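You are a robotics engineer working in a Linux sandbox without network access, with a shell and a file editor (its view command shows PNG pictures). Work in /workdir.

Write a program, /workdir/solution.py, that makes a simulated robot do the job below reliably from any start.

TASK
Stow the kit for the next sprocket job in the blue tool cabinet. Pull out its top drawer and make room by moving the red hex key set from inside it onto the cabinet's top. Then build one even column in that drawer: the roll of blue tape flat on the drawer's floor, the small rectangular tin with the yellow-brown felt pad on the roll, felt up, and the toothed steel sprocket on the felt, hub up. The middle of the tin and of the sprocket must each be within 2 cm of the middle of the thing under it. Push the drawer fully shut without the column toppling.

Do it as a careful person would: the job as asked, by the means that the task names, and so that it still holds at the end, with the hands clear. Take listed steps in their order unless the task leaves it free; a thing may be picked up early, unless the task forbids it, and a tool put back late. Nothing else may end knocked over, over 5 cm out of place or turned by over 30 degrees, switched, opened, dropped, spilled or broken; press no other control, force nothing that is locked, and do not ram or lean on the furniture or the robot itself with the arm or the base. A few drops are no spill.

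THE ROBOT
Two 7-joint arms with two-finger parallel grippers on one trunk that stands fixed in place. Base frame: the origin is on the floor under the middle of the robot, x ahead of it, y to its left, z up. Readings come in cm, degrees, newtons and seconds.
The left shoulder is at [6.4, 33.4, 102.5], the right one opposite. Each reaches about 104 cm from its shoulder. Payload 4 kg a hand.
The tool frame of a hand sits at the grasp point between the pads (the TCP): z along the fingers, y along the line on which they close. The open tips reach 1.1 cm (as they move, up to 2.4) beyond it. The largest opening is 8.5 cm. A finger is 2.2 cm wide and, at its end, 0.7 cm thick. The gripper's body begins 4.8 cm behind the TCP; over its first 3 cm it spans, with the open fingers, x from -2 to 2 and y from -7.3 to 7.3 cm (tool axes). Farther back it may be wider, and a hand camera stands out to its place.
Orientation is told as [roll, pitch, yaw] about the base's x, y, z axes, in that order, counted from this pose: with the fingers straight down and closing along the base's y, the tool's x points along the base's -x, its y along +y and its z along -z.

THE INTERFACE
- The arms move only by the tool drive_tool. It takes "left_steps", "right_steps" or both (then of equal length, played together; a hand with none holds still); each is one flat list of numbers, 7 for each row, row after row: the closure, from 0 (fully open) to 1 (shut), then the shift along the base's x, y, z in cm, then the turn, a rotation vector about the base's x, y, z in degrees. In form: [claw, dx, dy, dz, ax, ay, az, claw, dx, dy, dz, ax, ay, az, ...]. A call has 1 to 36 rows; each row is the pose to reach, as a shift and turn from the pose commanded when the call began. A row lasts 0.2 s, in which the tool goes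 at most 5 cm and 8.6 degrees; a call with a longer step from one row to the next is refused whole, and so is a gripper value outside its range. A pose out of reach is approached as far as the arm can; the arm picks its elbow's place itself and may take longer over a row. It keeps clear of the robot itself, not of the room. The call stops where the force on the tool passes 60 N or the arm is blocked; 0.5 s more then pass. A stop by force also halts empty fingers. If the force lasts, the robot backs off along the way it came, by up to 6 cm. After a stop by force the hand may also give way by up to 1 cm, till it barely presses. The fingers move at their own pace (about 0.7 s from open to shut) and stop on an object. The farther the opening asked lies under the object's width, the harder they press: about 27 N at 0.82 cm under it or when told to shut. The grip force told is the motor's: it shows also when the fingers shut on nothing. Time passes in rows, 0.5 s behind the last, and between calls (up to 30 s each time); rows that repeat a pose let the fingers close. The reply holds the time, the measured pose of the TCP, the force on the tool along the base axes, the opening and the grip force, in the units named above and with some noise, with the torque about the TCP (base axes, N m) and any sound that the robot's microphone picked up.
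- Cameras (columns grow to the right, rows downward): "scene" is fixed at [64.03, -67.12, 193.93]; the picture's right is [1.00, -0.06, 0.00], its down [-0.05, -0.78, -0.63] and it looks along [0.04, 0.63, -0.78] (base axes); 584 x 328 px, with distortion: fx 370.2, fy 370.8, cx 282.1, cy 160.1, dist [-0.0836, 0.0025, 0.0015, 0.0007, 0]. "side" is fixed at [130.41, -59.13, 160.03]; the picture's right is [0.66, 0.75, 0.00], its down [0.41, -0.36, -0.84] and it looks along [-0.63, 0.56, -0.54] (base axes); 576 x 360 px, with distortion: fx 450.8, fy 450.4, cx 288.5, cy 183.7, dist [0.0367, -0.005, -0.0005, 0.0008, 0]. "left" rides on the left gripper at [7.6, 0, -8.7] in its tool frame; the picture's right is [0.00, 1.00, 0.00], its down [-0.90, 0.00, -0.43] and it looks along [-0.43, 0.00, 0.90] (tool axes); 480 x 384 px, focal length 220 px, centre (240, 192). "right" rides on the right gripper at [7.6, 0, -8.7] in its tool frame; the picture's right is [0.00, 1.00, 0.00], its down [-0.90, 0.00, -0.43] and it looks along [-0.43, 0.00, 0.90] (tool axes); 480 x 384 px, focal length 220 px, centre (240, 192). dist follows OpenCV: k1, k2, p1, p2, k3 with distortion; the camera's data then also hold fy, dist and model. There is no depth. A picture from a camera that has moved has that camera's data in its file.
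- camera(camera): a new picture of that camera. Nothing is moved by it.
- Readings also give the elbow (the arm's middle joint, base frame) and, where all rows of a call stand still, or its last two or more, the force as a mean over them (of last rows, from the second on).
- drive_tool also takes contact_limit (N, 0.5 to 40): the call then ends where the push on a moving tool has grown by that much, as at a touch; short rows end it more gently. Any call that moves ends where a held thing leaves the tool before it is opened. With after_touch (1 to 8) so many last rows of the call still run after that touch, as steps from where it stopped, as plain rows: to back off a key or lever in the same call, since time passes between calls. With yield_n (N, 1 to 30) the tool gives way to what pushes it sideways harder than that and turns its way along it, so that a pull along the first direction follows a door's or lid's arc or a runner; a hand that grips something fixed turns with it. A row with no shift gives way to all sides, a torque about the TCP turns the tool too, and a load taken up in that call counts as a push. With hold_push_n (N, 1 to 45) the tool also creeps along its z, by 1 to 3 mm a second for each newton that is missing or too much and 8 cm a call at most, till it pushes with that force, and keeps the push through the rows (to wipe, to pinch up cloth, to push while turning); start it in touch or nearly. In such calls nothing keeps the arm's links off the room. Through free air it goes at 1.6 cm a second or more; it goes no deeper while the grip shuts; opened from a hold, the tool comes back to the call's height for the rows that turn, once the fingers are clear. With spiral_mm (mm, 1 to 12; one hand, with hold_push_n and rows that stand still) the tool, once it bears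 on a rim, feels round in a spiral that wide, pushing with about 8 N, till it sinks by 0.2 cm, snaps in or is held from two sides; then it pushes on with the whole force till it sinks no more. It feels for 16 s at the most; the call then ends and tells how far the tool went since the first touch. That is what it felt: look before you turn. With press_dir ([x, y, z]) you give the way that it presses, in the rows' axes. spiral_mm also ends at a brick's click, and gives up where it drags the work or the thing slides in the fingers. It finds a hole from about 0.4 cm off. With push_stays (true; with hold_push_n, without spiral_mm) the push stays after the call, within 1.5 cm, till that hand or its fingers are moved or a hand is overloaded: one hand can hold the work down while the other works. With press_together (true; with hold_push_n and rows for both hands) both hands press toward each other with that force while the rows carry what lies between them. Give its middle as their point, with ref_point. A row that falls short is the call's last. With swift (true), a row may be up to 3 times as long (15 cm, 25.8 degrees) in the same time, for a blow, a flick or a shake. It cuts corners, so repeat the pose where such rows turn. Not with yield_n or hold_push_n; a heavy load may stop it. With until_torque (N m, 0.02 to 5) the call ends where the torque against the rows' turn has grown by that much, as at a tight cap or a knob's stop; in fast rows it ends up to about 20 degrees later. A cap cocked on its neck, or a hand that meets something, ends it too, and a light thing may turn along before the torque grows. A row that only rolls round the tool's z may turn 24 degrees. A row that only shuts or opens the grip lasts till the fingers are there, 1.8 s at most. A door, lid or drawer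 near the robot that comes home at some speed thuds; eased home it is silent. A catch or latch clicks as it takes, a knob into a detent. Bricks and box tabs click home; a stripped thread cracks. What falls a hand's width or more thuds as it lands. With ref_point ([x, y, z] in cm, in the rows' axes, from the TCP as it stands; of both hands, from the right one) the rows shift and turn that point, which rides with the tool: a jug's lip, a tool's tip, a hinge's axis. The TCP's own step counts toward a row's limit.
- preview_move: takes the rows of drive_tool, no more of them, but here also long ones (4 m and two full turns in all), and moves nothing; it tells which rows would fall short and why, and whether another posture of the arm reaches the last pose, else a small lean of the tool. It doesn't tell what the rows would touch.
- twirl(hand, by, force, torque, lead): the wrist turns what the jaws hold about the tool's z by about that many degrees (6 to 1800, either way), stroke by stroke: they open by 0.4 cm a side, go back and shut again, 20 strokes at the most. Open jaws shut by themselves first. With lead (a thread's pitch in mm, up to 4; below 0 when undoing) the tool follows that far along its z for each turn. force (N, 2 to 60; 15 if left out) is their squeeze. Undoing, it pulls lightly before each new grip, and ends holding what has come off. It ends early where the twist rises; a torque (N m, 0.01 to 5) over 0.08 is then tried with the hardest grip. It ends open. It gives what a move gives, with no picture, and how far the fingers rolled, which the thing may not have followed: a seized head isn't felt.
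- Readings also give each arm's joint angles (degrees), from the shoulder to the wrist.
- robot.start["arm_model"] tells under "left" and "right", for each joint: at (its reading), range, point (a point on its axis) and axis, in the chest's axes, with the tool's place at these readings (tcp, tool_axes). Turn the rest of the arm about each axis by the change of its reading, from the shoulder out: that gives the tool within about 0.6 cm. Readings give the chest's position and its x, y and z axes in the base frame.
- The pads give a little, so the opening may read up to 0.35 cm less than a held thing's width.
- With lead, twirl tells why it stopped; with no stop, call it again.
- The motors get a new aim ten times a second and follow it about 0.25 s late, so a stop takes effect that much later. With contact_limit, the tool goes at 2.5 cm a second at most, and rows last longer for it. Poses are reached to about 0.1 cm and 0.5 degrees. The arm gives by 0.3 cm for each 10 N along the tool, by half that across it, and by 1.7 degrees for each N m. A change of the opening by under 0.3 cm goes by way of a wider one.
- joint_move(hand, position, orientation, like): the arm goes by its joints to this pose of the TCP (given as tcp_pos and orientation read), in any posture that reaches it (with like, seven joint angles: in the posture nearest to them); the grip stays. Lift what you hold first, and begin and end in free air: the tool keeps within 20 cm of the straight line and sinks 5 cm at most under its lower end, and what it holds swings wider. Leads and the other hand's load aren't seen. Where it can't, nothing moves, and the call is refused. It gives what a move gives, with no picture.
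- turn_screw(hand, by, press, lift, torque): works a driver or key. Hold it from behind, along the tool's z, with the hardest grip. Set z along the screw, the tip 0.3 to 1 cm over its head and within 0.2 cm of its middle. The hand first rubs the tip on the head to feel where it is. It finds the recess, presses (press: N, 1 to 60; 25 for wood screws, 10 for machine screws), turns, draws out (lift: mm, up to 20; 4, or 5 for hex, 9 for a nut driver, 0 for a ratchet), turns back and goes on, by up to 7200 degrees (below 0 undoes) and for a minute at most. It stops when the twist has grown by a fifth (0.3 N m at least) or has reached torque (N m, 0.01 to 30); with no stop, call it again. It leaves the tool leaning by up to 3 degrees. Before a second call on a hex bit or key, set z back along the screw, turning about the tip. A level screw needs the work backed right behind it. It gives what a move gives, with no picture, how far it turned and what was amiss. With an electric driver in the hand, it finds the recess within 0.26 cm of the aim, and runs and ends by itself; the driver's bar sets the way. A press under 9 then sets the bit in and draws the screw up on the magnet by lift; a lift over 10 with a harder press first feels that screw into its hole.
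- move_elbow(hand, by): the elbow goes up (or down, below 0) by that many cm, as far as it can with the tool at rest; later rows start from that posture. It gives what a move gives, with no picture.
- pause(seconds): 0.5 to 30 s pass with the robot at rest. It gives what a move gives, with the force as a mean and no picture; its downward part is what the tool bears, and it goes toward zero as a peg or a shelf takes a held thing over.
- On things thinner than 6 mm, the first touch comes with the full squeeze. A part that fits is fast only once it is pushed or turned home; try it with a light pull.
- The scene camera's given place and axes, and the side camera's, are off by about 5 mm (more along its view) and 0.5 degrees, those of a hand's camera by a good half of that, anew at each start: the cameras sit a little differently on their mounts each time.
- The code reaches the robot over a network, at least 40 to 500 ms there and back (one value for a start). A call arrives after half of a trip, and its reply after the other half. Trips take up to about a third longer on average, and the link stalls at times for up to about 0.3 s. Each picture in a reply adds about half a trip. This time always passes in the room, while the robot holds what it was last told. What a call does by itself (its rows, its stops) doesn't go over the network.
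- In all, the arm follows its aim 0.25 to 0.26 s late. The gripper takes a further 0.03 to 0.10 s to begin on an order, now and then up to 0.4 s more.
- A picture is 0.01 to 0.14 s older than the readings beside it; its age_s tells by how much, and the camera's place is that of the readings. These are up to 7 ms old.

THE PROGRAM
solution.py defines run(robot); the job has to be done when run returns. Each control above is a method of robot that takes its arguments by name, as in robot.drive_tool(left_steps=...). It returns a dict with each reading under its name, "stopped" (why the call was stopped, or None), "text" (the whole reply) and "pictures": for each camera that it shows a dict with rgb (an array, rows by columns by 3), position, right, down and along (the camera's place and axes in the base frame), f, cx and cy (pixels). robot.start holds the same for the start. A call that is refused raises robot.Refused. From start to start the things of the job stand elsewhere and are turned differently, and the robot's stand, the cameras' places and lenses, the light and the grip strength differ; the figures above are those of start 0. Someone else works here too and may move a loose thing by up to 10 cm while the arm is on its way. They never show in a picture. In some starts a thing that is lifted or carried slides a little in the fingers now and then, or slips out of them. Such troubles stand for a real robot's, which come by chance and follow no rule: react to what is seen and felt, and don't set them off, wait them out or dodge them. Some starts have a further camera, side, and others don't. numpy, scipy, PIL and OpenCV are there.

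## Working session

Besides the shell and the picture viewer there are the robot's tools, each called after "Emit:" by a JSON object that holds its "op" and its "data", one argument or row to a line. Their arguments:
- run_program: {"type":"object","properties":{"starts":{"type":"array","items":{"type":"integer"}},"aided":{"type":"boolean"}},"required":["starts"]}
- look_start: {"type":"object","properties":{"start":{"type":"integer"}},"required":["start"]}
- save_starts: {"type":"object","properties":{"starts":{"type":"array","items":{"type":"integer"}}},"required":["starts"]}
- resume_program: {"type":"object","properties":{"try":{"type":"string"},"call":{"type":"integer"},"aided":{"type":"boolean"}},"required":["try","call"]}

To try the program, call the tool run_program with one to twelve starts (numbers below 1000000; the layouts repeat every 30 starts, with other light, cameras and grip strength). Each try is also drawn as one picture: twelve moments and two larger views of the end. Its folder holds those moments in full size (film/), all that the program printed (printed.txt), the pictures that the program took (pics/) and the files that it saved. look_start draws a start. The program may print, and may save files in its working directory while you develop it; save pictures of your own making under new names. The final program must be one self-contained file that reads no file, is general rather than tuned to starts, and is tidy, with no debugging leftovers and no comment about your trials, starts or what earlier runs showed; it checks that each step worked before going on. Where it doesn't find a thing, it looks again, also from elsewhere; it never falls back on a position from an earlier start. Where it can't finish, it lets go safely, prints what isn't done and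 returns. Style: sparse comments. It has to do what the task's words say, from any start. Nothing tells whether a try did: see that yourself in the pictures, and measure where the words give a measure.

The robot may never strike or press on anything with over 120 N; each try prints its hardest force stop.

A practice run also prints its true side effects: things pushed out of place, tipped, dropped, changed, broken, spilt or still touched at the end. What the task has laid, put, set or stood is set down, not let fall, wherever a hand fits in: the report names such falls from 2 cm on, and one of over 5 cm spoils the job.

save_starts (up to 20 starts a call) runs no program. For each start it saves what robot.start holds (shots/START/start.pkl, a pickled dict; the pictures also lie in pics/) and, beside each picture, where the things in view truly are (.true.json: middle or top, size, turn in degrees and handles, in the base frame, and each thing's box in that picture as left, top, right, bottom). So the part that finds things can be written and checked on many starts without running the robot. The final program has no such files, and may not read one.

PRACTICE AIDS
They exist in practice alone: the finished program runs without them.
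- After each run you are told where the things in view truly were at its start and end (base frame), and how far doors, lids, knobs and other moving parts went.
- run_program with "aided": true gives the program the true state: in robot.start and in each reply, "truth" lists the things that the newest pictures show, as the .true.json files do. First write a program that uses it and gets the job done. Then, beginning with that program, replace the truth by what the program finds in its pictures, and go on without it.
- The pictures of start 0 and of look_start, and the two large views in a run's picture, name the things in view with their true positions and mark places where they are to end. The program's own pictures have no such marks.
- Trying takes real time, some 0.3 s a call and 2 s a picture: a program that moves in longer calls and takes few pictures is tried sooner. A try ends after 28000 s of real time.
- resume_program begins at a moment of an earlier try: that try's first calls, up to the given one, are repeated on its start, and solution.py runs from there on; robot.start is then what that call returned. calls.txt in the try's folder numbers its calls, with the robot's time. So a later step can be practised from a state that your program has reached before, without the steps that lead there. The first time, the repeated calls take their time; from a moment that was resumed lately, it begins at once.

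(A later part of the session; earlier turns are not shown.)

View /workdir/runs/014_start96/film.png

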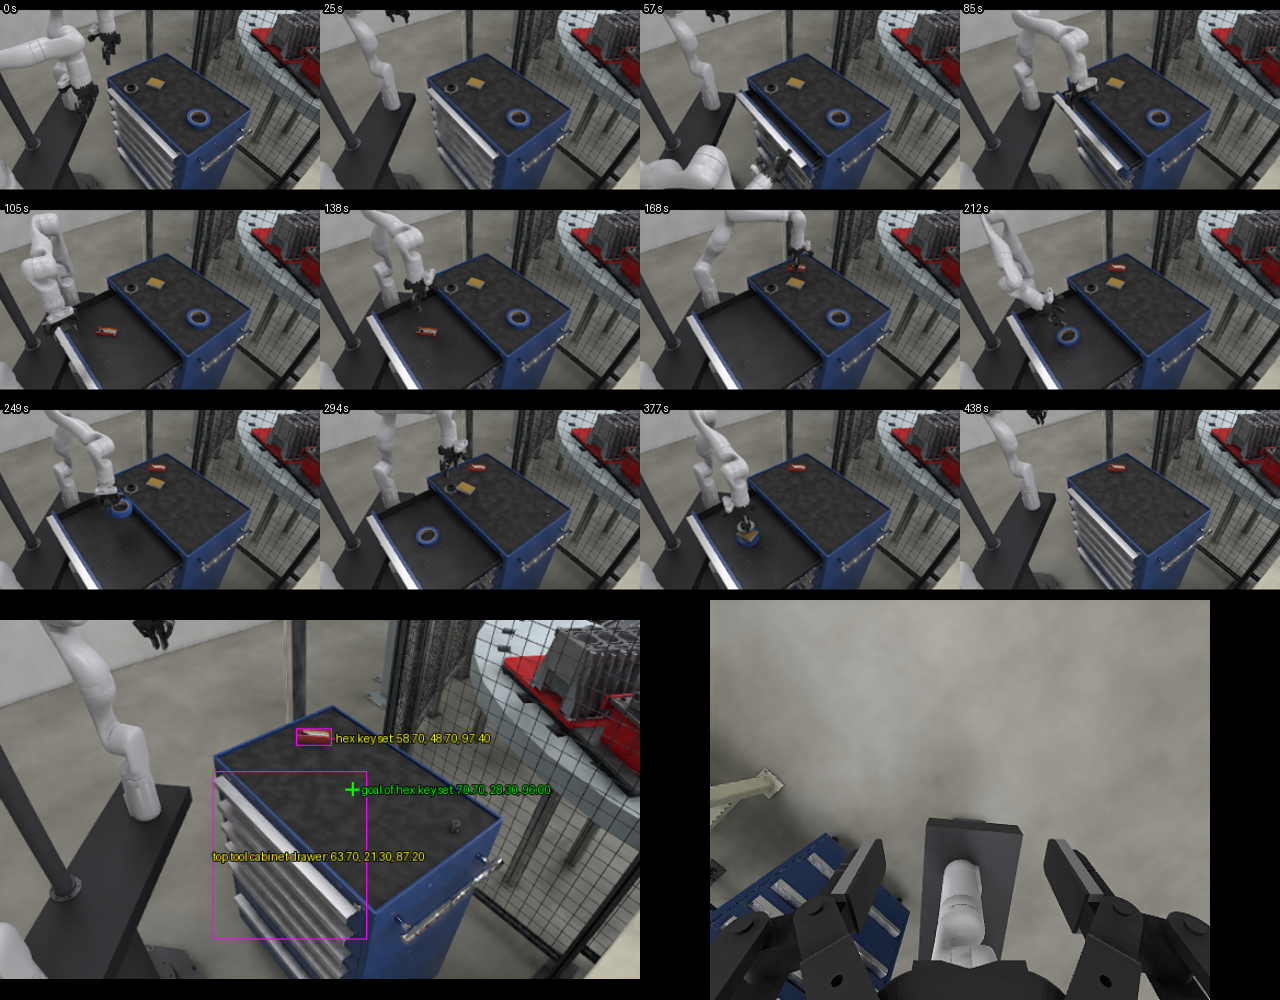

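```bash
cd /workdir/dev && cat build.sh && wc -l p*.py && cat p0_head.py p1_arm.py
```

```text
#!/bin/bash
cd /workdir/dev
P="p0_head.py p1_arm.py p2_see.py p2b_find.py p3_body.py p4_plan.py p5_scene.py p6_job.py"
if [ "$1" = final ]; then cat $P | grep -vE '^\s*(SAY|NOTE|LOG|SHOT)\(' > ../solution.py; else cat $P dbg.py > ../solution.py; fi
python3 -c "import ast;ast.parse(open('/workdir/solution.py').read())"; wc -l ../solution.py
  183 p0_head.py
  162 p1_arm.py
  173 p2_see.py
  131 p2b_find.py
   94 p3_body.py
  262 p4_plan.py
   80 p5_scene.py
  425 p6_job.py
 1510 total
"""Stow the sprocket kit in the top drawer of the blue tool cabinet. Units: cm, degrees, newtons."""
from collections import Counter
from contextlib import suppress
from dataclasses import dataclass, replace

import cv2
import numpy as np
from scipy import ndimage, optimize
from scipy.spatial.transform import Rotation

HANDS = ('left', 'right')
UP = np.array([0., 0., 1.])
FINGERS_DOWN = np.diag([-1., 1., -1.])
MAX_GAP = 8.5

# The cabinet, in its own frame: u out of its front, v along the front, z up.
TOP_Z, RIM_Z, FLOOR_Z, FRONT_TOP = 96.0, 96.7, 85.2, 93.3
HALF_U, HALF_V, MAT_U, MAT_V = 22.8, 33.8, 22.1, 33.1
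LIP_U, LIP_Z, LIP_HEIGHT, HANDLE_HALF = 26.35, 91.75, 2.4, 29.2
INNER_FRONT, INNER_HALF = 21.0, 30.0
FULL_PULL = 36.

# Uprights of the robot's stand: x, y, radius, top.
UPRIGHTS = ((-5., 0., 2.7, 190.), (6., 33., 4.8, 100.), (6., -33., 4.8, 100.))


class Trouble(Exception):
    """A step could not be done."""


def unit(v):
    return np.asarray(v, float) / np.linalg.norm(v, axis=-1, keepdims=True)


def heading(deg):
    a = np.radians(deg)
    return np.stack([np.cos(a), np.sin(a), np.zeros_like(a)], -1)


def azimuth(v):
    return np.degrees(np.arctan2(v[..., 1], v[..., 0]))


def wrap(deg, period=360.):
    return (deg + period / 2) % period - period / 2


def turn(vector):
    return Rotation.from_rotvec(vector, degrees=True).as_matrix()


def turn_between(Ra, Rb):
    return Rotation.from_matrix(Rb @ np.swapaxes(Ra, -1, -2)).as_rotvec(degrees=True)


def tool_frame(z, y):
    return np.stack([np.cross(y, z), y, z], -1)


def top_down(yaw, tilt):
    """Tool frames with the hand camera toward `yaw` and the fingertips swung that way by `tilt`."""
    t = np.radians(tilt)[..., None]
    return tool_frame(heading(yaw) * np.sin(t) - UP * np.cos(t), heading(yaw - 90.))


def choices(*ranges):
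    return [g.ravel() for g in np.meshgrid(*[np.asarray(r, float) for r in ranges], indexing='ij')]


def tip_reach(gap):
    """How far the fingertips stand beyond the TCP at this opening."""
    return np.sqrt(5.7 ** 2 - (gap / 2 - .5) ** 2) - 3.3


def flat_distance(a, b):
    return np.linalg.norm((np.asarray(a) - np.asarray(b))[..., :2], axis=-1)


@dataclass
class Cabinet:
    centre: np.ndarray
    facing: float
    pulled: float = 0.

    @property
    def out(self):
        return heading(self.facing)

    @property
    def side(self):
        return heading(self.facing + 90.)

    def at(self, u, v, z):
        u, v, z = (np.asarray(a, float)[..., None] for a in (u, v, z))
        return self.centre + u * self.out + v * self.side + z * UP

    def local(self, points):
        return (points - self.centre) @ np.stack([self.out, self.side, UP], -1)

    def free_pull(self):
        """How far the drawer can come out and stay clear of the robot's stand."""
        pull = FULL_PULL
        for x, y, radius, _ in UPRIGHTS:
            u, v, _ = self.local(np.array([x, y, 0.]))
            if abs(v) < HALF_V + radius and u > HALF_U:
                pull = min(pull, u - radius - LIP_U - 1.5)
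        return pull

    def shows(self, points, eye):
        """Whether the points are seen from `eye` against the cabinet, not hidden by its top or the drawer's walls."""
        points, eye = self.local(points), self.local(eye)

        def crossing(z):
            share = (z - points[..., 2:]) / np.maximum(eye[..., 2:] - points[..., 2:], 1e-3)
            return np.moveaxis(points + share * (eye - points), -1, 0)[:2]

        (u, v), (u_rim, v_rim) = crossing(FRONT_TOP), crossing(RIM_Z)
        through = (np.minimum(u, u_rim) > HALF_U + .3) & (u < self.pulled + INNER_FRONT - .3) & (abs(v) < INNER_HALF)
        over = (u_rim > -HALF_U) & (u_rim < self.pulled + HALF_U) & (abs(v_rim) < HALF_V)
        return np.where(points[..., 2] > FRONT_TOP, over, through)

    def surfaces(self):
        """Boxes that only the fingers may come close to."""
        d = self.pulled
        return np.array([(-HALF_U, HALF_U, -HALF_V, HALF_V, 0, TOP_Z),
                         (0, d + INNER_FRONT, -INNER_HALF, INNER_HALF, 83.5, FLOOR_Z),
                         (d + HALF_U, d + LIP_U, -HANDLE_HALF, HANDLE_HALF, LIP_Z - LIP_HEIGHT / 2, FRONT_TOP - .3)])

    def walls(self):
        """Rim, drawer walls, lower handles and side bar, then the space beside and behind the cabinet."""
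        d, u, v = self.pulled, MAT_U, MAT_V
        return np.array([(u, HALF_U, -HALF_V, HALF_V, 0, RIM_Z), (-HALF_U, -u, -HALF_V, HALF_V, 0, RIM_Z),
                         (-HALF_U, HALF_U, v, HALF_V, 0, RIM_Z), (-HALF_U, HALF_U, -HALF_V, -v, 0, RIM_Z),
                         (d + INNER_FRONT, d + HALF_U, -31.5, 31.5, 83.5, FRONT_TOP),
                         (0, d + HALF_U, INNER_HALF, 31.5, 83.5, 92.5),
                         (0, d + HALF_U, -31.5, -INNER_HALF, 83.5, 92.5),
                         (0, LIP_U, -HANDLE_HALF, HANDLE_HALF, 0, 83.8), (-20, 20, 0, 42, 0, 92),
                         (-200, 20, 60, 200, 0, 92), (-200, -12, 62, 200, 0, 135), (-200, -36, -200, 200, 0, 250)])


@dataclass
class Thing:
    name: str
    pos: np.ndarray    # middle of its underside
    yaw: float = 0.
    match: float = 0.  # how well it fitted the picture
    seen: float = 0.   # the share of it that was in sight
    on_side: bool = False

    @property
    def kind(self):
        return KEYS_ON_SIDE if self.on_side else KINDS[self.name]

    @property
    def top(self):
        return self.pos + self.kind.height * UP

    @property
    def in_drawer(self):
        return self.pos[2] < FRONT_TOP


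@dataclass(frozen=True)
class Kind:
    radius: float
    height: float
    half: tuple = None  # half length and width, unless it is round
    colour: str = None  # what it is told by in a view
    face: float = 0.    # height of that over its underside
    grip: float = 0.    # width between the pads when held
    gap: float = 0.     # opening for taking and letting go
    tips: float = 0.    # height of the fingertips over its underside


TAPE, TIN, SPROCKET, KEYS, OTHER = 'tape roll', 'felt tin', 'sprocket', 'hex key set', 'other'
KINDS = {TAPE: Kind(5.6, 2.5, None, 'blue', 2.4, 1.8, 4.8, .5),
         TIN: Kind(5.7, 1.9, (4.5, 3.5), 'yellow', 1.6, 7., MAX_GAP, .35),
         SPROCKET: Kind(4.2, 2.4, None, 'light', 1., 4.7, 7.4, 1.2),
         KEYS: Kind(5.5, 2.8, (5.25, 1.8), 'red', 2.6, 3.6, 6.4, .45),
         OTHER: Kind(1.8, 3.)}
KEYS_ON_SIDE = replace(KINDS[KEYS], height=3.6, half=(5.25, 1.4), face=3.6, grip=2.8, tips=1.)
COLUMN = (TAPE, TIN, SPROCKET)
TAPE_WALL_MIDDLE, TEETH = 4.7, 21

class Arm:
    """Kinematics of one arm, for many postures at once."""

    def __init__(self, start, hand):
        model = start['arm_model'][hand]
        axes, origin = np.array(start['chest axes']), np.array(start['chest position'])
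        self.at = np.array(model['at'])
        self.low, self.high = np.array(model['range']).T
        self.points = np.array(model['point']) @ axes + origin
        self.axes = unit(np.array(model['axis']) @ axes)
        self.tcp = np.array(model['tcp']) @ axes + origin
        self.R = Rotation.from_matrix((np.array(model['tool_axes']) @ axes).T).as_matrix()
        self.cross = np.array([np.cross(np.eye(3), a) for a in self.axes])
        self.shoulder = np.array([*self.points[0, :2], self.points[1, 2]])
        self.upper = np.linalg.norm(self.points[3] - self.points[1])
        self.fore = np.linalg.norm(self.points[5] - self.points[3])
        self.hand = np.linalg.norm(self.tcp - self.points[5])

    def forward(self, q):
        angle = np.radians(np.atleast_2d(q) - self.at)[..., None, None]
        turns = np.eye(3) + np.sin(angle) * self.cross + (1 - np.cos(angle)) * (self.cross @ self.cross)
        R, shift = np.eye(3), np.zeros((len(angle), 3))
        points, axes = np.empty((2, len(angle), 7, 3))
        for i in range(7):
            points[:, i], axes[:, i] = R @ self.points[i] + shift, R @ self.axes[i]
            R = R @ turns[:, i]
            shift = points[:, i] - R @ self.points[i]
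        return R @ self.tcp + shift, R @ self.R, points, axes

    def follow(self, q, p, R):
        """Least joint motion from q to the poses, and whether they were reached."""
        q = np.array(q, float)
        busy = np.arange(len(q))
        for _ in range(14):
            at, frame, points, axes = self.forward(q[busy])
            error = np.hstack([p[busy] - at, 30 * np.radians(turn_between(frame, R[busy]))])
            far = np.linalg.norm(error, axis=1) > .1
            busy = busy[far]
            if not len(busy):
                break
            Jt = np.concatenate([np.cross(axes, at[:, None] - points), 30 * axes], -1)[far]
            pull = np.linalg.solve(Jt.transpose(0, 2, 1) @ Jt + 2 * np.eye(6), error[far, :, None])
            step = np.degrees(Jt @ pull)[..., 0]
            q[busy] += step * np.minimum(1, 25 / np.abs(step).max(1, keepdims=True))
        return q, ~np.isin(np.arange(len(q)), busy)

    def posture(self, p, R, flip=0):
        """Elbow-up postures for the poses; `flip` takes the wrist's other way of bending."""
        wrist = p - self.hand * R[..., 2] - self.shoulder
        span = np.clip(np.linalg.norm(wrist, axis=1), 15, self.upper + self.fore - .1)
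        bend = np.arccos((span ** 2 - self.upper ** 2 - self.fore ** 2) / (2 * self.upper * self.fore))
        lean = np.arctan2(np.hypot(wrist[:, 0], wrist[:, 1]), wrist[:, 2])
        q = np.zeros((len(p), 7))
        q[:, 0] = azimuth(wrist) * np.sign(self.axes[0, 2])
        q[:, 1] = np.degrees(lean - np.arcsin(self.fore * np.sin(bend) / span))
        q[:, 3] = np.degrees(bend)
        _, straight, _, axes = self.forward(q)
        basis = tool_frame(axes[:, 4], axes[:, 5])
        M = basis.transpose(0, 2, 1) @ R @ straight.transpose(0, 2, 1) @ basis
        sign = 1 - 2 * np.asarray(flip)
        q[:, 4] = np.degrees(np.arctan2(sign * M[:, 1, 2], sign * M[:, 0, 2]))
        q[:, 5] = sign * np.degrees(np.arccos(np.clip(M[:, 2, 2], -1, 1)))
        q[:, 6] = np.degrees(np.arctan2(sign * M[:, 2, 1], -sign * M[:, 2, 0]))
        q[:, 6] *= np.sign(np.sum(axes[:, 4] * axes[:, 6], 1))
        return q

    def slack(self, q):
        """Degrees left to the nearest joint limit or stretched-out posture."""
        limits = np.minimum(q - self.low, self.high - q).min(-1)
        return np.minimum.reduce([limits, (q[..., 3] - 8) / 2, np.abs(q[..., 5]) - 8])

    def links(self, points):
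        shares = np.linspace(0, 1, 5)[1:, None]
        return np.concatenate([points[:, None, a] + shares * (points[:, None, b] - points[:, None, a])
                               for a, b in ((1, 3), (3, 5))], 1)


def hand_spheres(gap):
    """Spheres (x, y, z, radius) that fill the hand in its tool frame; the first eight are the fingers."""
    half, tip = gap / 2, tip_reach(gap)
    spheres = [(x, s * (half + .3), tip - .5, .5) for s in (-1, 1) for x in (-.6, .6)]
    spheres += [(0, s * (half + y), tip - z, r) for s in (-1, 1) for y, z, r in ((.4, 2., 1.1), (.9, 4., 1.4))]
    knuckle = np.array([half + 2.5, tip - 5.1])
    crank = np.array([min(5.5 + gap / 8, 6.2), -6.35 - .27 * gap])
    spheres += [(x, s * y, z, .8) for s in (-1, 1) for x in (-1., 1.) for y, z in np.linspace(knuckle, crank, 3)]
    spheres += [(0, s * (1. + .3 * gap), -6.3, 2.) for s in (-1, 1)]
    spheres += [(0, s * 3., -9.5, 3.) for s in (-1, 1)]
    spheres += [(0, 0, -6.8, 2.), (8.2, 0, -10., 3.), (5., 0, -12.5, 2.5), (6., 2., -20., 2.8), (6., -2., -20., 2.8)]
    spheres += [(0, 0, z, 4.4) for z in (-13., -19., -25.)]
    return np.array(spheres)


def box_distance(points, boxes):
    beyond = np.maximum(boxes[:, 0::2] - points[..., None, :], points[..., None, :] - boxes[:, 1::2])
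    return (np.linalg.norm(np.maximum(beyond, 0), axis=-1) + np.minimum(beyond.max(-1), 0)).min(-1)


def post_distance(points, x, y, radius, top):
    aside, above = np.hypot(points[..., 0] - x, points[..., 1] - y) - radius, points[..., 2] - top
    return np.hypot(np.maximum(aside, 0), np.maximum(above, 0)) + np.minimum(np.maximum(aside, above), 0)


def clearance(arm, q, gap, cabinet, things):
    """Least distance from the arm to the furniture, the stand and the given things."""
    p, R, points, _ = arm.forward(q)
    hand = hand_spheres(gap)
    centres = np.concatenate([p[:, None] + hand[:, :3] @ R.transpose(0, 2, 1), arm.links(points)], 1)
    radii = np.r_[hand[:, 3], np.full(8, 6.5)]
    local = cabinet.local(centres)
    room = box_distance(local, cabinet.walls())
    room[:, 8:] = np.minimum(room[:, 8:], box_distance(local[:, 8:], cabinet.surfaces()))
    for thing in things:
        kind = thing.kind
        room = np.minimum(room, post_distance(centres, *thing.pos[:2], kind.radius, thing.pos[2] + kind.height))
    for x, y, radius, top in UPRIGHTS:
        stand = post_distance(centres, x, y, radius + 1, top)
        if flat_distance([x, y], arm.shoulder[:2]) < 5:
            stand[:, -8:-4] = np.inf
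        room = np.minimum(room, stand)
    room = np.minimum(room, post_distance(centres, arm.shoulder[0], -arm.shoulder[1], 10., 152.))
    room = np.minimum(room, np.maximum(centres[..., 2] - 75., centres[..., 0] - 17.))
    return (room - radii).min(1)


class Trial:
    """Many candidate paths of one arm, followed side by side while their worst margins are kept."""

    def __init__(self, arm, q, cabinet, things=()):
        self.arm, self.cabinet, self.things = arm, cabinet, things
        self.q = np.array(q, float)
        self.first, self.started = self.q.copy(), False
        self.slack, self.room = np.full((2, len(q)), np.inf)

    def go(self, p, R, gap, steps=1, cabinet=None):
        live = np.flatnonzero(self.feasible())
        if len(live):
            p, R = np.broadcast_to(p, (len(self.q), 3))[live], np.broadcast_to(R, (len(self.q), 3, 3))[live]
            p0, R0, _, _ = self.arm.forward(self.q[live])
            spin = turn_between(R0, R)
            for share in np.arange(1, steps + 1) / steps:
                q, reached = self.arm.follow(self.q[live], p0 + share * (p - p0), turn(share * spin) @ R0)
                room = clearance(self.arm, q, gap, cabinet or self.cabinet, self.things)
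                self.q[live] = q
                self.slack[live] = np.minimum(self.slack[live], np.where(reached, self.arm.slack(q), -1))
                self.room[live] = np.minimum(self.room[live], room)
        if not self.started:
            self.first, self.started = self.q.copy(), True
        return self

    def feasible(self):
        return (self.slack > 3) & (self.room > .3)

    def merit(self):
        margins = np.sqrt(np.clip(self.slack / 20, 0, 1)) + np.sqrt(np.clip(self.room / 3, 0, 1))
        return np.where(self.feasible(), margins, -np.inf)

    def subset(self, index):
        part = Trial(self.arm, self.q[index], self.cabinet, self.things)
        part.slack, part.room = self.slack[index], self.room[index]
        return part
```

```bash
cd /workdir/dev && cat p2_see.py p2b_find.py
```

```text
@dataclass
class Camera:
    position: np.ndarray
    axes: np.ndarray   # columns: right, down, along
    focal: np.ndarray
    centre: np.ndarray
    dist: np.ndarray
    shape: tuple

    @classmethod
    def of(cls, picture):
        return cls(np.array(picture['position']), np.stack([picture[k] for k in ('right', 'down', 'along')], -1),
                   np.array([picture['f'], picture.get('fy', picture['f'])]), np.array([picture['cx'], picture['cy']]),
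                   np.array(picture.get('dist', np.zeros(5))), picture['rgb'].shape[:2])

    def shifted(self, mount):
        """The camera as it really sits: `mount` is a shift and a turn in its own axes."""
        return replace(self, position=self.position + self.axes @ mount[:3], axes=self.axes @ turn(mount[3:]))

    def seen_from(self, p, R):
        return replace(self, position=(self.position - p) @ R, axes=R.T @ self.axes)

    def pixels(self, points):
        ray = (points - self.position) @ self.axes
        x, y = np.moveaxis(np.clip(ray[..., :2] / np.maximum(ray[..., 2:], .1), -9, 9), -1, 0)
        k1, k2, p1, p2, k3 = self.dist
        r = np.minimum(x * x + y * y, 1.5)
        radial = 1 + r * (k1 + r * (k2 + r * k3))
        bent = x * radial + 2 * p1 * x * y + p2 * (r + 2 * x * x), y * radial + p1 * (r + 2 * y * y) + 2 * p2 * x * y
        return np.stack(bent, -1) * self.focal + self.centre - .5

    def look_up(self, image, points):
        pixels = self.pixels(points).astype(np.float32)
        return cv2.remap(image, pixels[..., 0], pixels[..., 1], cv2.INTER_LINEAR)

    def unhidden(self, solids):
        """A picture that is 1 wherever none of these convex solids is in the way."""
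        image = np.ones(self.shape, np.float32)
        for corners in solids:
            cv2.fillConvexPoly(image, cv2.convexHull(self.pixels(corners).round().astype(np.int32)), 0)
        return image


def hand_solids(gap):
    """Pads, links and palm of a gripper in its tool frame."""
    half, tip = gap / 2, tip_reach(gap)
    outlines = ((1.3, ((half - .3, tip + .3), (half + 1., tip + .3), (half + 1.6, tip - 4.), (half - .3, tip - 4.))),
                (2.1, ((half - .3, tip - 3.9), (half + 3.3, tip - 4.4), (7.6, -8.), (7.6, -9.5), (.3, -9.5))),
                (2.2, ((0, -5.), (3., -5.), (4., -9.5), (0, -9.5))))
    return [np.array([(x, side * y, z) for x in (-depth, depth) for y, z in outline])
            for depth, outline in outlines for side in (-1, 1)]


def ramp(x, low, high):
    return np.clip((x - low) / (high - low), 0, 1)


def white_balanced(rgb):
    """The picture without its colour cast, which the greyish pixels tell."""
    rgb = cv2.GaussianBlur(rgb.astype(np.float32), (0, 0), .6)
    pixels = rgb[::3, ::3].reshape(-1, 3) + 5
    level = pixels.mean(1)
    tint = pixels / level[:, None]
    grey = (np.abs(tint - 1).max(1) < .22) & (level > 25) & (level < 140)
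    cast = np.median(tint[grey], 0) if grey.sum() > 200 else np.ones(3, np.float32)
    return np.minimum(rgb / cast, 255 / cast.max())


class View:
    """A picture, split into the colours that tell the things apart."""

    def __init__(self, name, picture, clear=None):
        self.name, self.given = name, Camera.of(picture)
        self.camera = self.given
        self.clear = np.ones(self.given.shape, np.float32) if clear is None else clear
        r, g, b = cv2.split(white_balanced(picture['rgb']))
        self.blueness, yellowness, redness = ((x - y) / (x + y + 20) for x, y in ((b, r), (g, b), (r, g)))
        self.blue = ramp(self.blueness, .06, .16)
        self.yellow = ramp(yellowness, .1, .19) * ramp(-self.blueness, .1, .19)
        self.red = ramp(redness, .07, .17) * ramp(yellowness - redness, 0, -.08)
        self.light = np.log((r + g + b) / 3 + 15)


def correlate(image, kernel):
    return cv2.filter2D(image, -1, kernel.astype(np.float32), borderType=cv2.BORDER_CONSTANT)


def plane_grid(half_a, half_b, cell):
    return np.meshgrid(*(cell * np.arange(-round(h / cell), round(h / cell) + 1) for h in (half_a, half_b)),
                       indexing='ij')


def turned(a, b, deg):
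    c, s = heading(deg)[:2]
    return c * a + s * b, c * b - s * a


def rough_cabinet(views):
    """The cabinet, from the blue rim round its grey top; its front is the long side toward the robot."""
    x, y = plane_grid(90, 110, .5)
    points = np.stack([x + 50, y, np.full_like(x, RIM_Z - .3)], -1)
    maps = [[view.camera.look_up(image * view.clear, points) for image in (view.blue, 1)] for view in views]
    blue, clear = np.sum(maps, 0)
    blue = cv2.GaussianBlur(blue / np.maximum(clear, 1), (0, 0), 1.2)[::2, ::2]
    a, b = plane_grid(44, 44, 1.)
    best = -np.inf, None
    for facing in np.arange(0, 180, 2.):
        u, v = turned(a, b, facing)
        beyond = np.maximum(np.abs(u) - HALF_U, np.abs(v) - HALF_V)
        rim, band, mat = np.abs(beyond + .5) < 1, np.abs(beyond + 3) < 1, beyond < -4
        score = correlate(blue, rim / rim.sum() - band / band.sum() - mat / mat.sum())
        i = np.unravel_index(np.argmax(score), score.shape)
        if score[i] > best[0]:
            centre = points[::2, ::2][i] * [1, 1, 0]
            best = score[i], Cabinet(centre, facing + 180 * (heading(facing) @ centre > 0))
    return best[1]


def rim_edges(view, cabinet, window):
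    """Where the mat meets the rim in this view: rays, the edge's height, and its side of the cabinet."""
    camera, found = view.camera, []
    eye = cabinet.local(camera.position)
    across = np.linspace(-window, window, 41)
    for side, (half, length) in enumerate(((MAT_U, MAT_V), (MAT_V, MAT_U)) * 2):
        z = (TOP_Z if eye @ heading(90. * side) < half else RIM_Z) - .2
        normal, along = heading(cabinet.facing + 90. * side), heading(cabinet.facing + 90. * side + 90.)
        line = cabinet.centre + half * normal + z * UP + np.arange(2 - length, length - 2, 1.5)[:, None] * along
        points = line[:, None] + across[:, None] * normal
        blueness = ndimage.gaussian_filter1d(camera.look_up(view.blueness, points), 1.2)
        mat = np.median(blueness[:, :6], 1, keepdims=True)
        over = blueness - (mat + np.minimum(blueness.max(1, keepdims=True), mat + .4)) / 2
        rows, first = np.arange(len(line)), np.argmax(over > 0, 1)
        at = across[first] - (across[1] - across[0]) * over[rows, first] / np.maximum(
            over[rows, first] - over[rows, first - 1], 1e-3)
        good = (camera.look_up(view.clear, points).min(1) > .99) & (np.abs(mat[:, 0]) < .12) & (first > 3)
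        for i in np.flatnonzero(good & (blueness.max(1) - mat[:, 0] > .15)):
            found.append([*(line[i] + at[i] * normal - camera.position) @ camera.axes, z, side])
    return np.reshape(found, (-1, 5))


def fit_cabinet(views, cabinet):
    """Cabinet and camera mounts that fit the rim in all the views, and how many edge points agree."""
    names = sorted({view.name for view in views})
    spread = np.array([np.array([.3, .3, .6, .3, .3, .3]) * (1 if name in HANDS else 2) for name in names])

    def unpack(x):
        return Cabinet(np.r_[x[:2], 0], x[2]), dict(zip(names, x[3:].reshape(-1, 6) * spread))

    def misses(x):
        cabinet, mounts = unpack(x)
        result = []
        for view, edge in zip(views, edges):
            camera = view.given.shifted(mounts[view.name])
            rays, side = edge[:, :3] @ camera.axes.T, edge[:, 4]
            points = camera.position + rays * ((edge[:, 3] - camera.position[2]) / rays[:, 2])[:, None]
            out = np.sum((points - cabinet.centre) * heading(cabinet.facing + 90 * side), 1)
            result.append((out - np.where(side % 2, MAT_V, MAT_U)) * camera.focal[0] / np.linalg.norm(rays, axis=1) + .3)
        return np.concatenate(result)

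    def cost(x):
        miss = misses(x)
        return np.r_[miss / np.sqrt(1 + np.abs(miss)) / 2, x[3:]]

    x = np.r_[cabinet.centre[:2], cabinet.facing, np.zeros(6 * len(names))]
    for window in (3.5, 2., 1.5):
        edges = [rim_edges(view, cabinet, window) for view in views]
        x = optimize.least_squares(cost, x, max_nfev=15).x
        cabinet, mounts = unpack(x)
        for view in views:
            view.camera = view.given.shifted(mounts[view.name])
    return cabinet, mounts, np.sum(np.abs(misses(x)) < 1.5)


PLAIN_MATCH = .55


def solid(thing, margin=0.):
    """Corners of a convex solid round the thing."""
    kind = thing.kind
    if kind.half:
        a, b = choices(*[(-h - margin, h + margin) for h in kind.half])
        outline = a[:, None] * heading(thing.yaw) + b[:, None] * heading(thing.yaw + 90)
    else:
        outline = (kind.radius + margin) * heading(np.arange(0, 360, 20.))
    return np.concatenate([thing.pos + outline + z * UP for z in (0, kind.height)])


def pattern(thing, a, b):
    """Where the thing's colour must show and where it must not; a, b follow each ray from its face to its foot."""
    if thing.name == TAPE:
        r = np.hypot(a, b)
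        outside = r.min(0) - KINDS[TAPE].radius
        return (outside < 0) & (r[0] > 4.1), (outside > 0) & (outside < 1) | (r[0] > 2.5) & (r[0] < 4.1)
    a, b = np.abs(a), np.abs(b)
    if thing.name == TIN:
        outside = np.maximum(a[0] - 3.8, b[0] - 2.8)
        return outside < 0, (outside > 0) & (outside < 1.2)
    outside = np.maximum(a - 5.1, b - 1.8).min(0)
    if thing.on_side:
        return (a[0] < 5.1) & (b[0] < 1.3), (outside > .1) & (outside < 1.6)
    plates = (a < np.linspace(5.1, 4.5, len(a))[:, None, None]) & (np.abs(b - 1.5) < .3)
    between = (b[0] < 1.2) & (a[0] < 5.1)
    return plates.any(0) & ~between, (outside > .1) & (outside < 1.1) | (b[0] < .7) & (a[0] < 2.5)


def tooth_match(light, seen, cell):
    """How plainly a ring of teeth shows round each cell, and how much of that ring is in sight."""
    a, b = plane_grid(4.6, 4.6, cell)
    ring = np.exp(-((np.hypot(a, b) - 3.87) / .27) ** 2)
    wave = TEETH * np.arctan2(b, a)
    smooth = [cv2.GaussianBlur(image, (0, 0), .5 / cell) for image in (light * seen, seen)]
    detail = (light - smooth[0] / np.maximum(smooth[1], .01)) * seen
    strength = np.hypot(correlate(detail, ring * np.cos(wave)), correlate(detail, ring * np.sin(wave))) / ring.sum()
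    return strength, correlate(seen, ring) / ring.sum()


class Patch:
    """A level patch of the room as one view shows it, in cells along the cabinet's axes."""

    def __init__(self, view, cabinet, middle, half, cell, covers=(), margin=.2):
        self.view, self.cabinet, self.cell = view, cabinet, cell
        a, b = plane_grid(half[0] + 9, half[1] + 9, cell)
        self.points = middle + a[..., None] * cabinet.out + b[..., None] * cabinet.side
        self.inside = (np.abs(a) <= half[0]) & (np.abs(b) <= half[1])
        clear = view.clear * view.camera.unhidden([solid(thing, margin) for thing in covers])
        self.seen = view.camera.look_up(clear, self.points) * cabinet.shows(self.points, view.camera.position)
        self.eye = cabinet.local(view.camera.position) - cabinet.local(middle)

    def slant(self):
        return np.hypot(*self.eye[:2]) / max(self.eye[2], .1)

    def peak(self, fit):
        return np.unravel_index(np.argmax(np.where(self.inside, fit, -np.inf)), fit.shape)

    def best(self, thing, yaws, strict):
        """The place and turn at which the thing fits best; if strict, missing colour counts against it."""
        kind = thing.kind
        image = self.view.camera.look_up(getattr(self.view, kind.colour), self.points)
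        if thing.name == SPROCKET:
            strength, share = tooth_match(image, self.seen, self.cell)
            i = self.peak(strength)
            match = 8 * strength[i] / max(share[i], .6)
            return replace(thing, pos=self.points[i] - kind.face * UP, match=match, seen=share[i])
        depth = np.linspace(0, kind.face, 7)[:, None, None] / self.eye[2]
        a, b = (x + (x - eye) * depth for x, eye in zip(plane_grid(8.5, 8.5, self.cell), self.eye))
        shown, found = image * self.seen, []
        for yaw in yaws:
            colour, border = pattern(thing, *turned(a, b, yaw - self.cabinet.facing))
            fit = correlate(shown, 2. * colour - .5 * border)
            fit = cv2.GaussianBlur(fit - correlate(self.seen, .9 * colour) if strict else fit, (0, 0), 1.2)
            i = self.peak(fit)
            found.append((fit[i], i, yaw, colour, border))
        _, i, yaw, colour, border = max(found, key=lambda entry: entry[0])
        window = tuple(slice(j - n // 2, j + n // 2 + 1) for j, n in zip(i, colour.shape))
        shown, seen = shown[window], self.seen[window]
        within, around = (shown[mask].sum() / max(seen[mask].sum(), 1) for mask in (colour, border))
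        return replace(thing, pos=self.points[i] - kind.face * UP, yaw=yaw, match=within - around,
                       seen=seen[colour].mean())


def follow(view, cabinet, thing, covers):
    """The best match for the thing close to where it is believed to be."""
    kind = thing.kind
    for reach, cell, steps in ((2.5, .2, np.arange(-12, 13, 3)), (.5, .1, np.arange(-2, 3))):
        patch = Patch(view, cabinet, thing.pos + kind.face * UP, (reach, reach), cell, covers)
        thing = patch.best(thing, thing.yaw + steps if kind.half else (0.,), True)
    return thing


def detect(view, cabinet, name, middle, half, covers):
    """The best match for the thing with its underside level with `middle`, within `half` of that."""
    finds = []
    for on_side in (False, True) if name == KEYS else (False,):
        thing = Thing(name, middle, on_side=on_side)
        patch = Patch(view, cabinet, middle + thing.kind.face * UP, half, .2 if name == SPROCKET else .3, covers)
        rough = patch.best(thing, np.arange(0, 180, 10.) if thing.kind.half else (0.,), False)
        finds.append(follow(view, cabinet, rough, covers))
    return max(finds, key=lambda thing: thing.match - .1 * thing.on_side)


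def strangers(view, cabinet, known, earlier):
    """Whatever else stands on the cabinet's top: what this view shows, and the earlier finds out of its sight."""
    patch = Patch(view, cabinet, cabinet.at(0, 0, TOP_Z + 1.6), (MAT_U, MAT_V), .25, known, margin=.9)
    eye = view.camera.position
    for z in (TOP_Z, RIM_Z):
        u, v, _ = cabinet.local(eye + (patch.points - eye) * (eye[2] - z) / patch.eye[2]).transpose(2, 0, 1)
        patch.seen *= (np.abs(u) < MAT_U - .5) & (np.abs(v) < MAT_V - .5)
    steep = flat_distance(patch.points, eye) < 1.1 * patch.eye[2]
    seen = cv2.erode((steep & (patch.seen > .99)).astype(np.float32), np.ones((3, 3)))
    light = view.camera.look_up(view.light, patch.points)
    mat = cv2.GaussianBlur(light * seen, (0, 0), 8) / np.maximum(cv2.GaussianBlur(seen, (0, 0), 8), .01)
    odd = cv2.GaussianBlur(np.abs(light - mat) * seen, (0, 0), 3)
    found = [thing for thing in earlier if seen[flat_distance(patch.points, thing.pos) < 2].min(initial=1) == 0]
    blobs, count = ndimage.label(odd > .09)
    for blob in (blobs == i + 1 for i in range(count)):
        if odd[blob].max() > .14:
            spot = np.average(patch.points[blob], 0, odd[blob] ** 2)
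            new = Thing(OTHER, np.r_[spot[:2], TOP_Z], seen=seen[flat_distance(patch.points, spot) < 2.5].mean())
            same = [thing for thing in found if flat_distance(thing.pos, spot) < 4]
            found = [thing for thing in found if flat_distance(thing.pos, spot) >= 4]
            found.append(max([new, *same], key=lambda thing: thing.seen))
    return found
```

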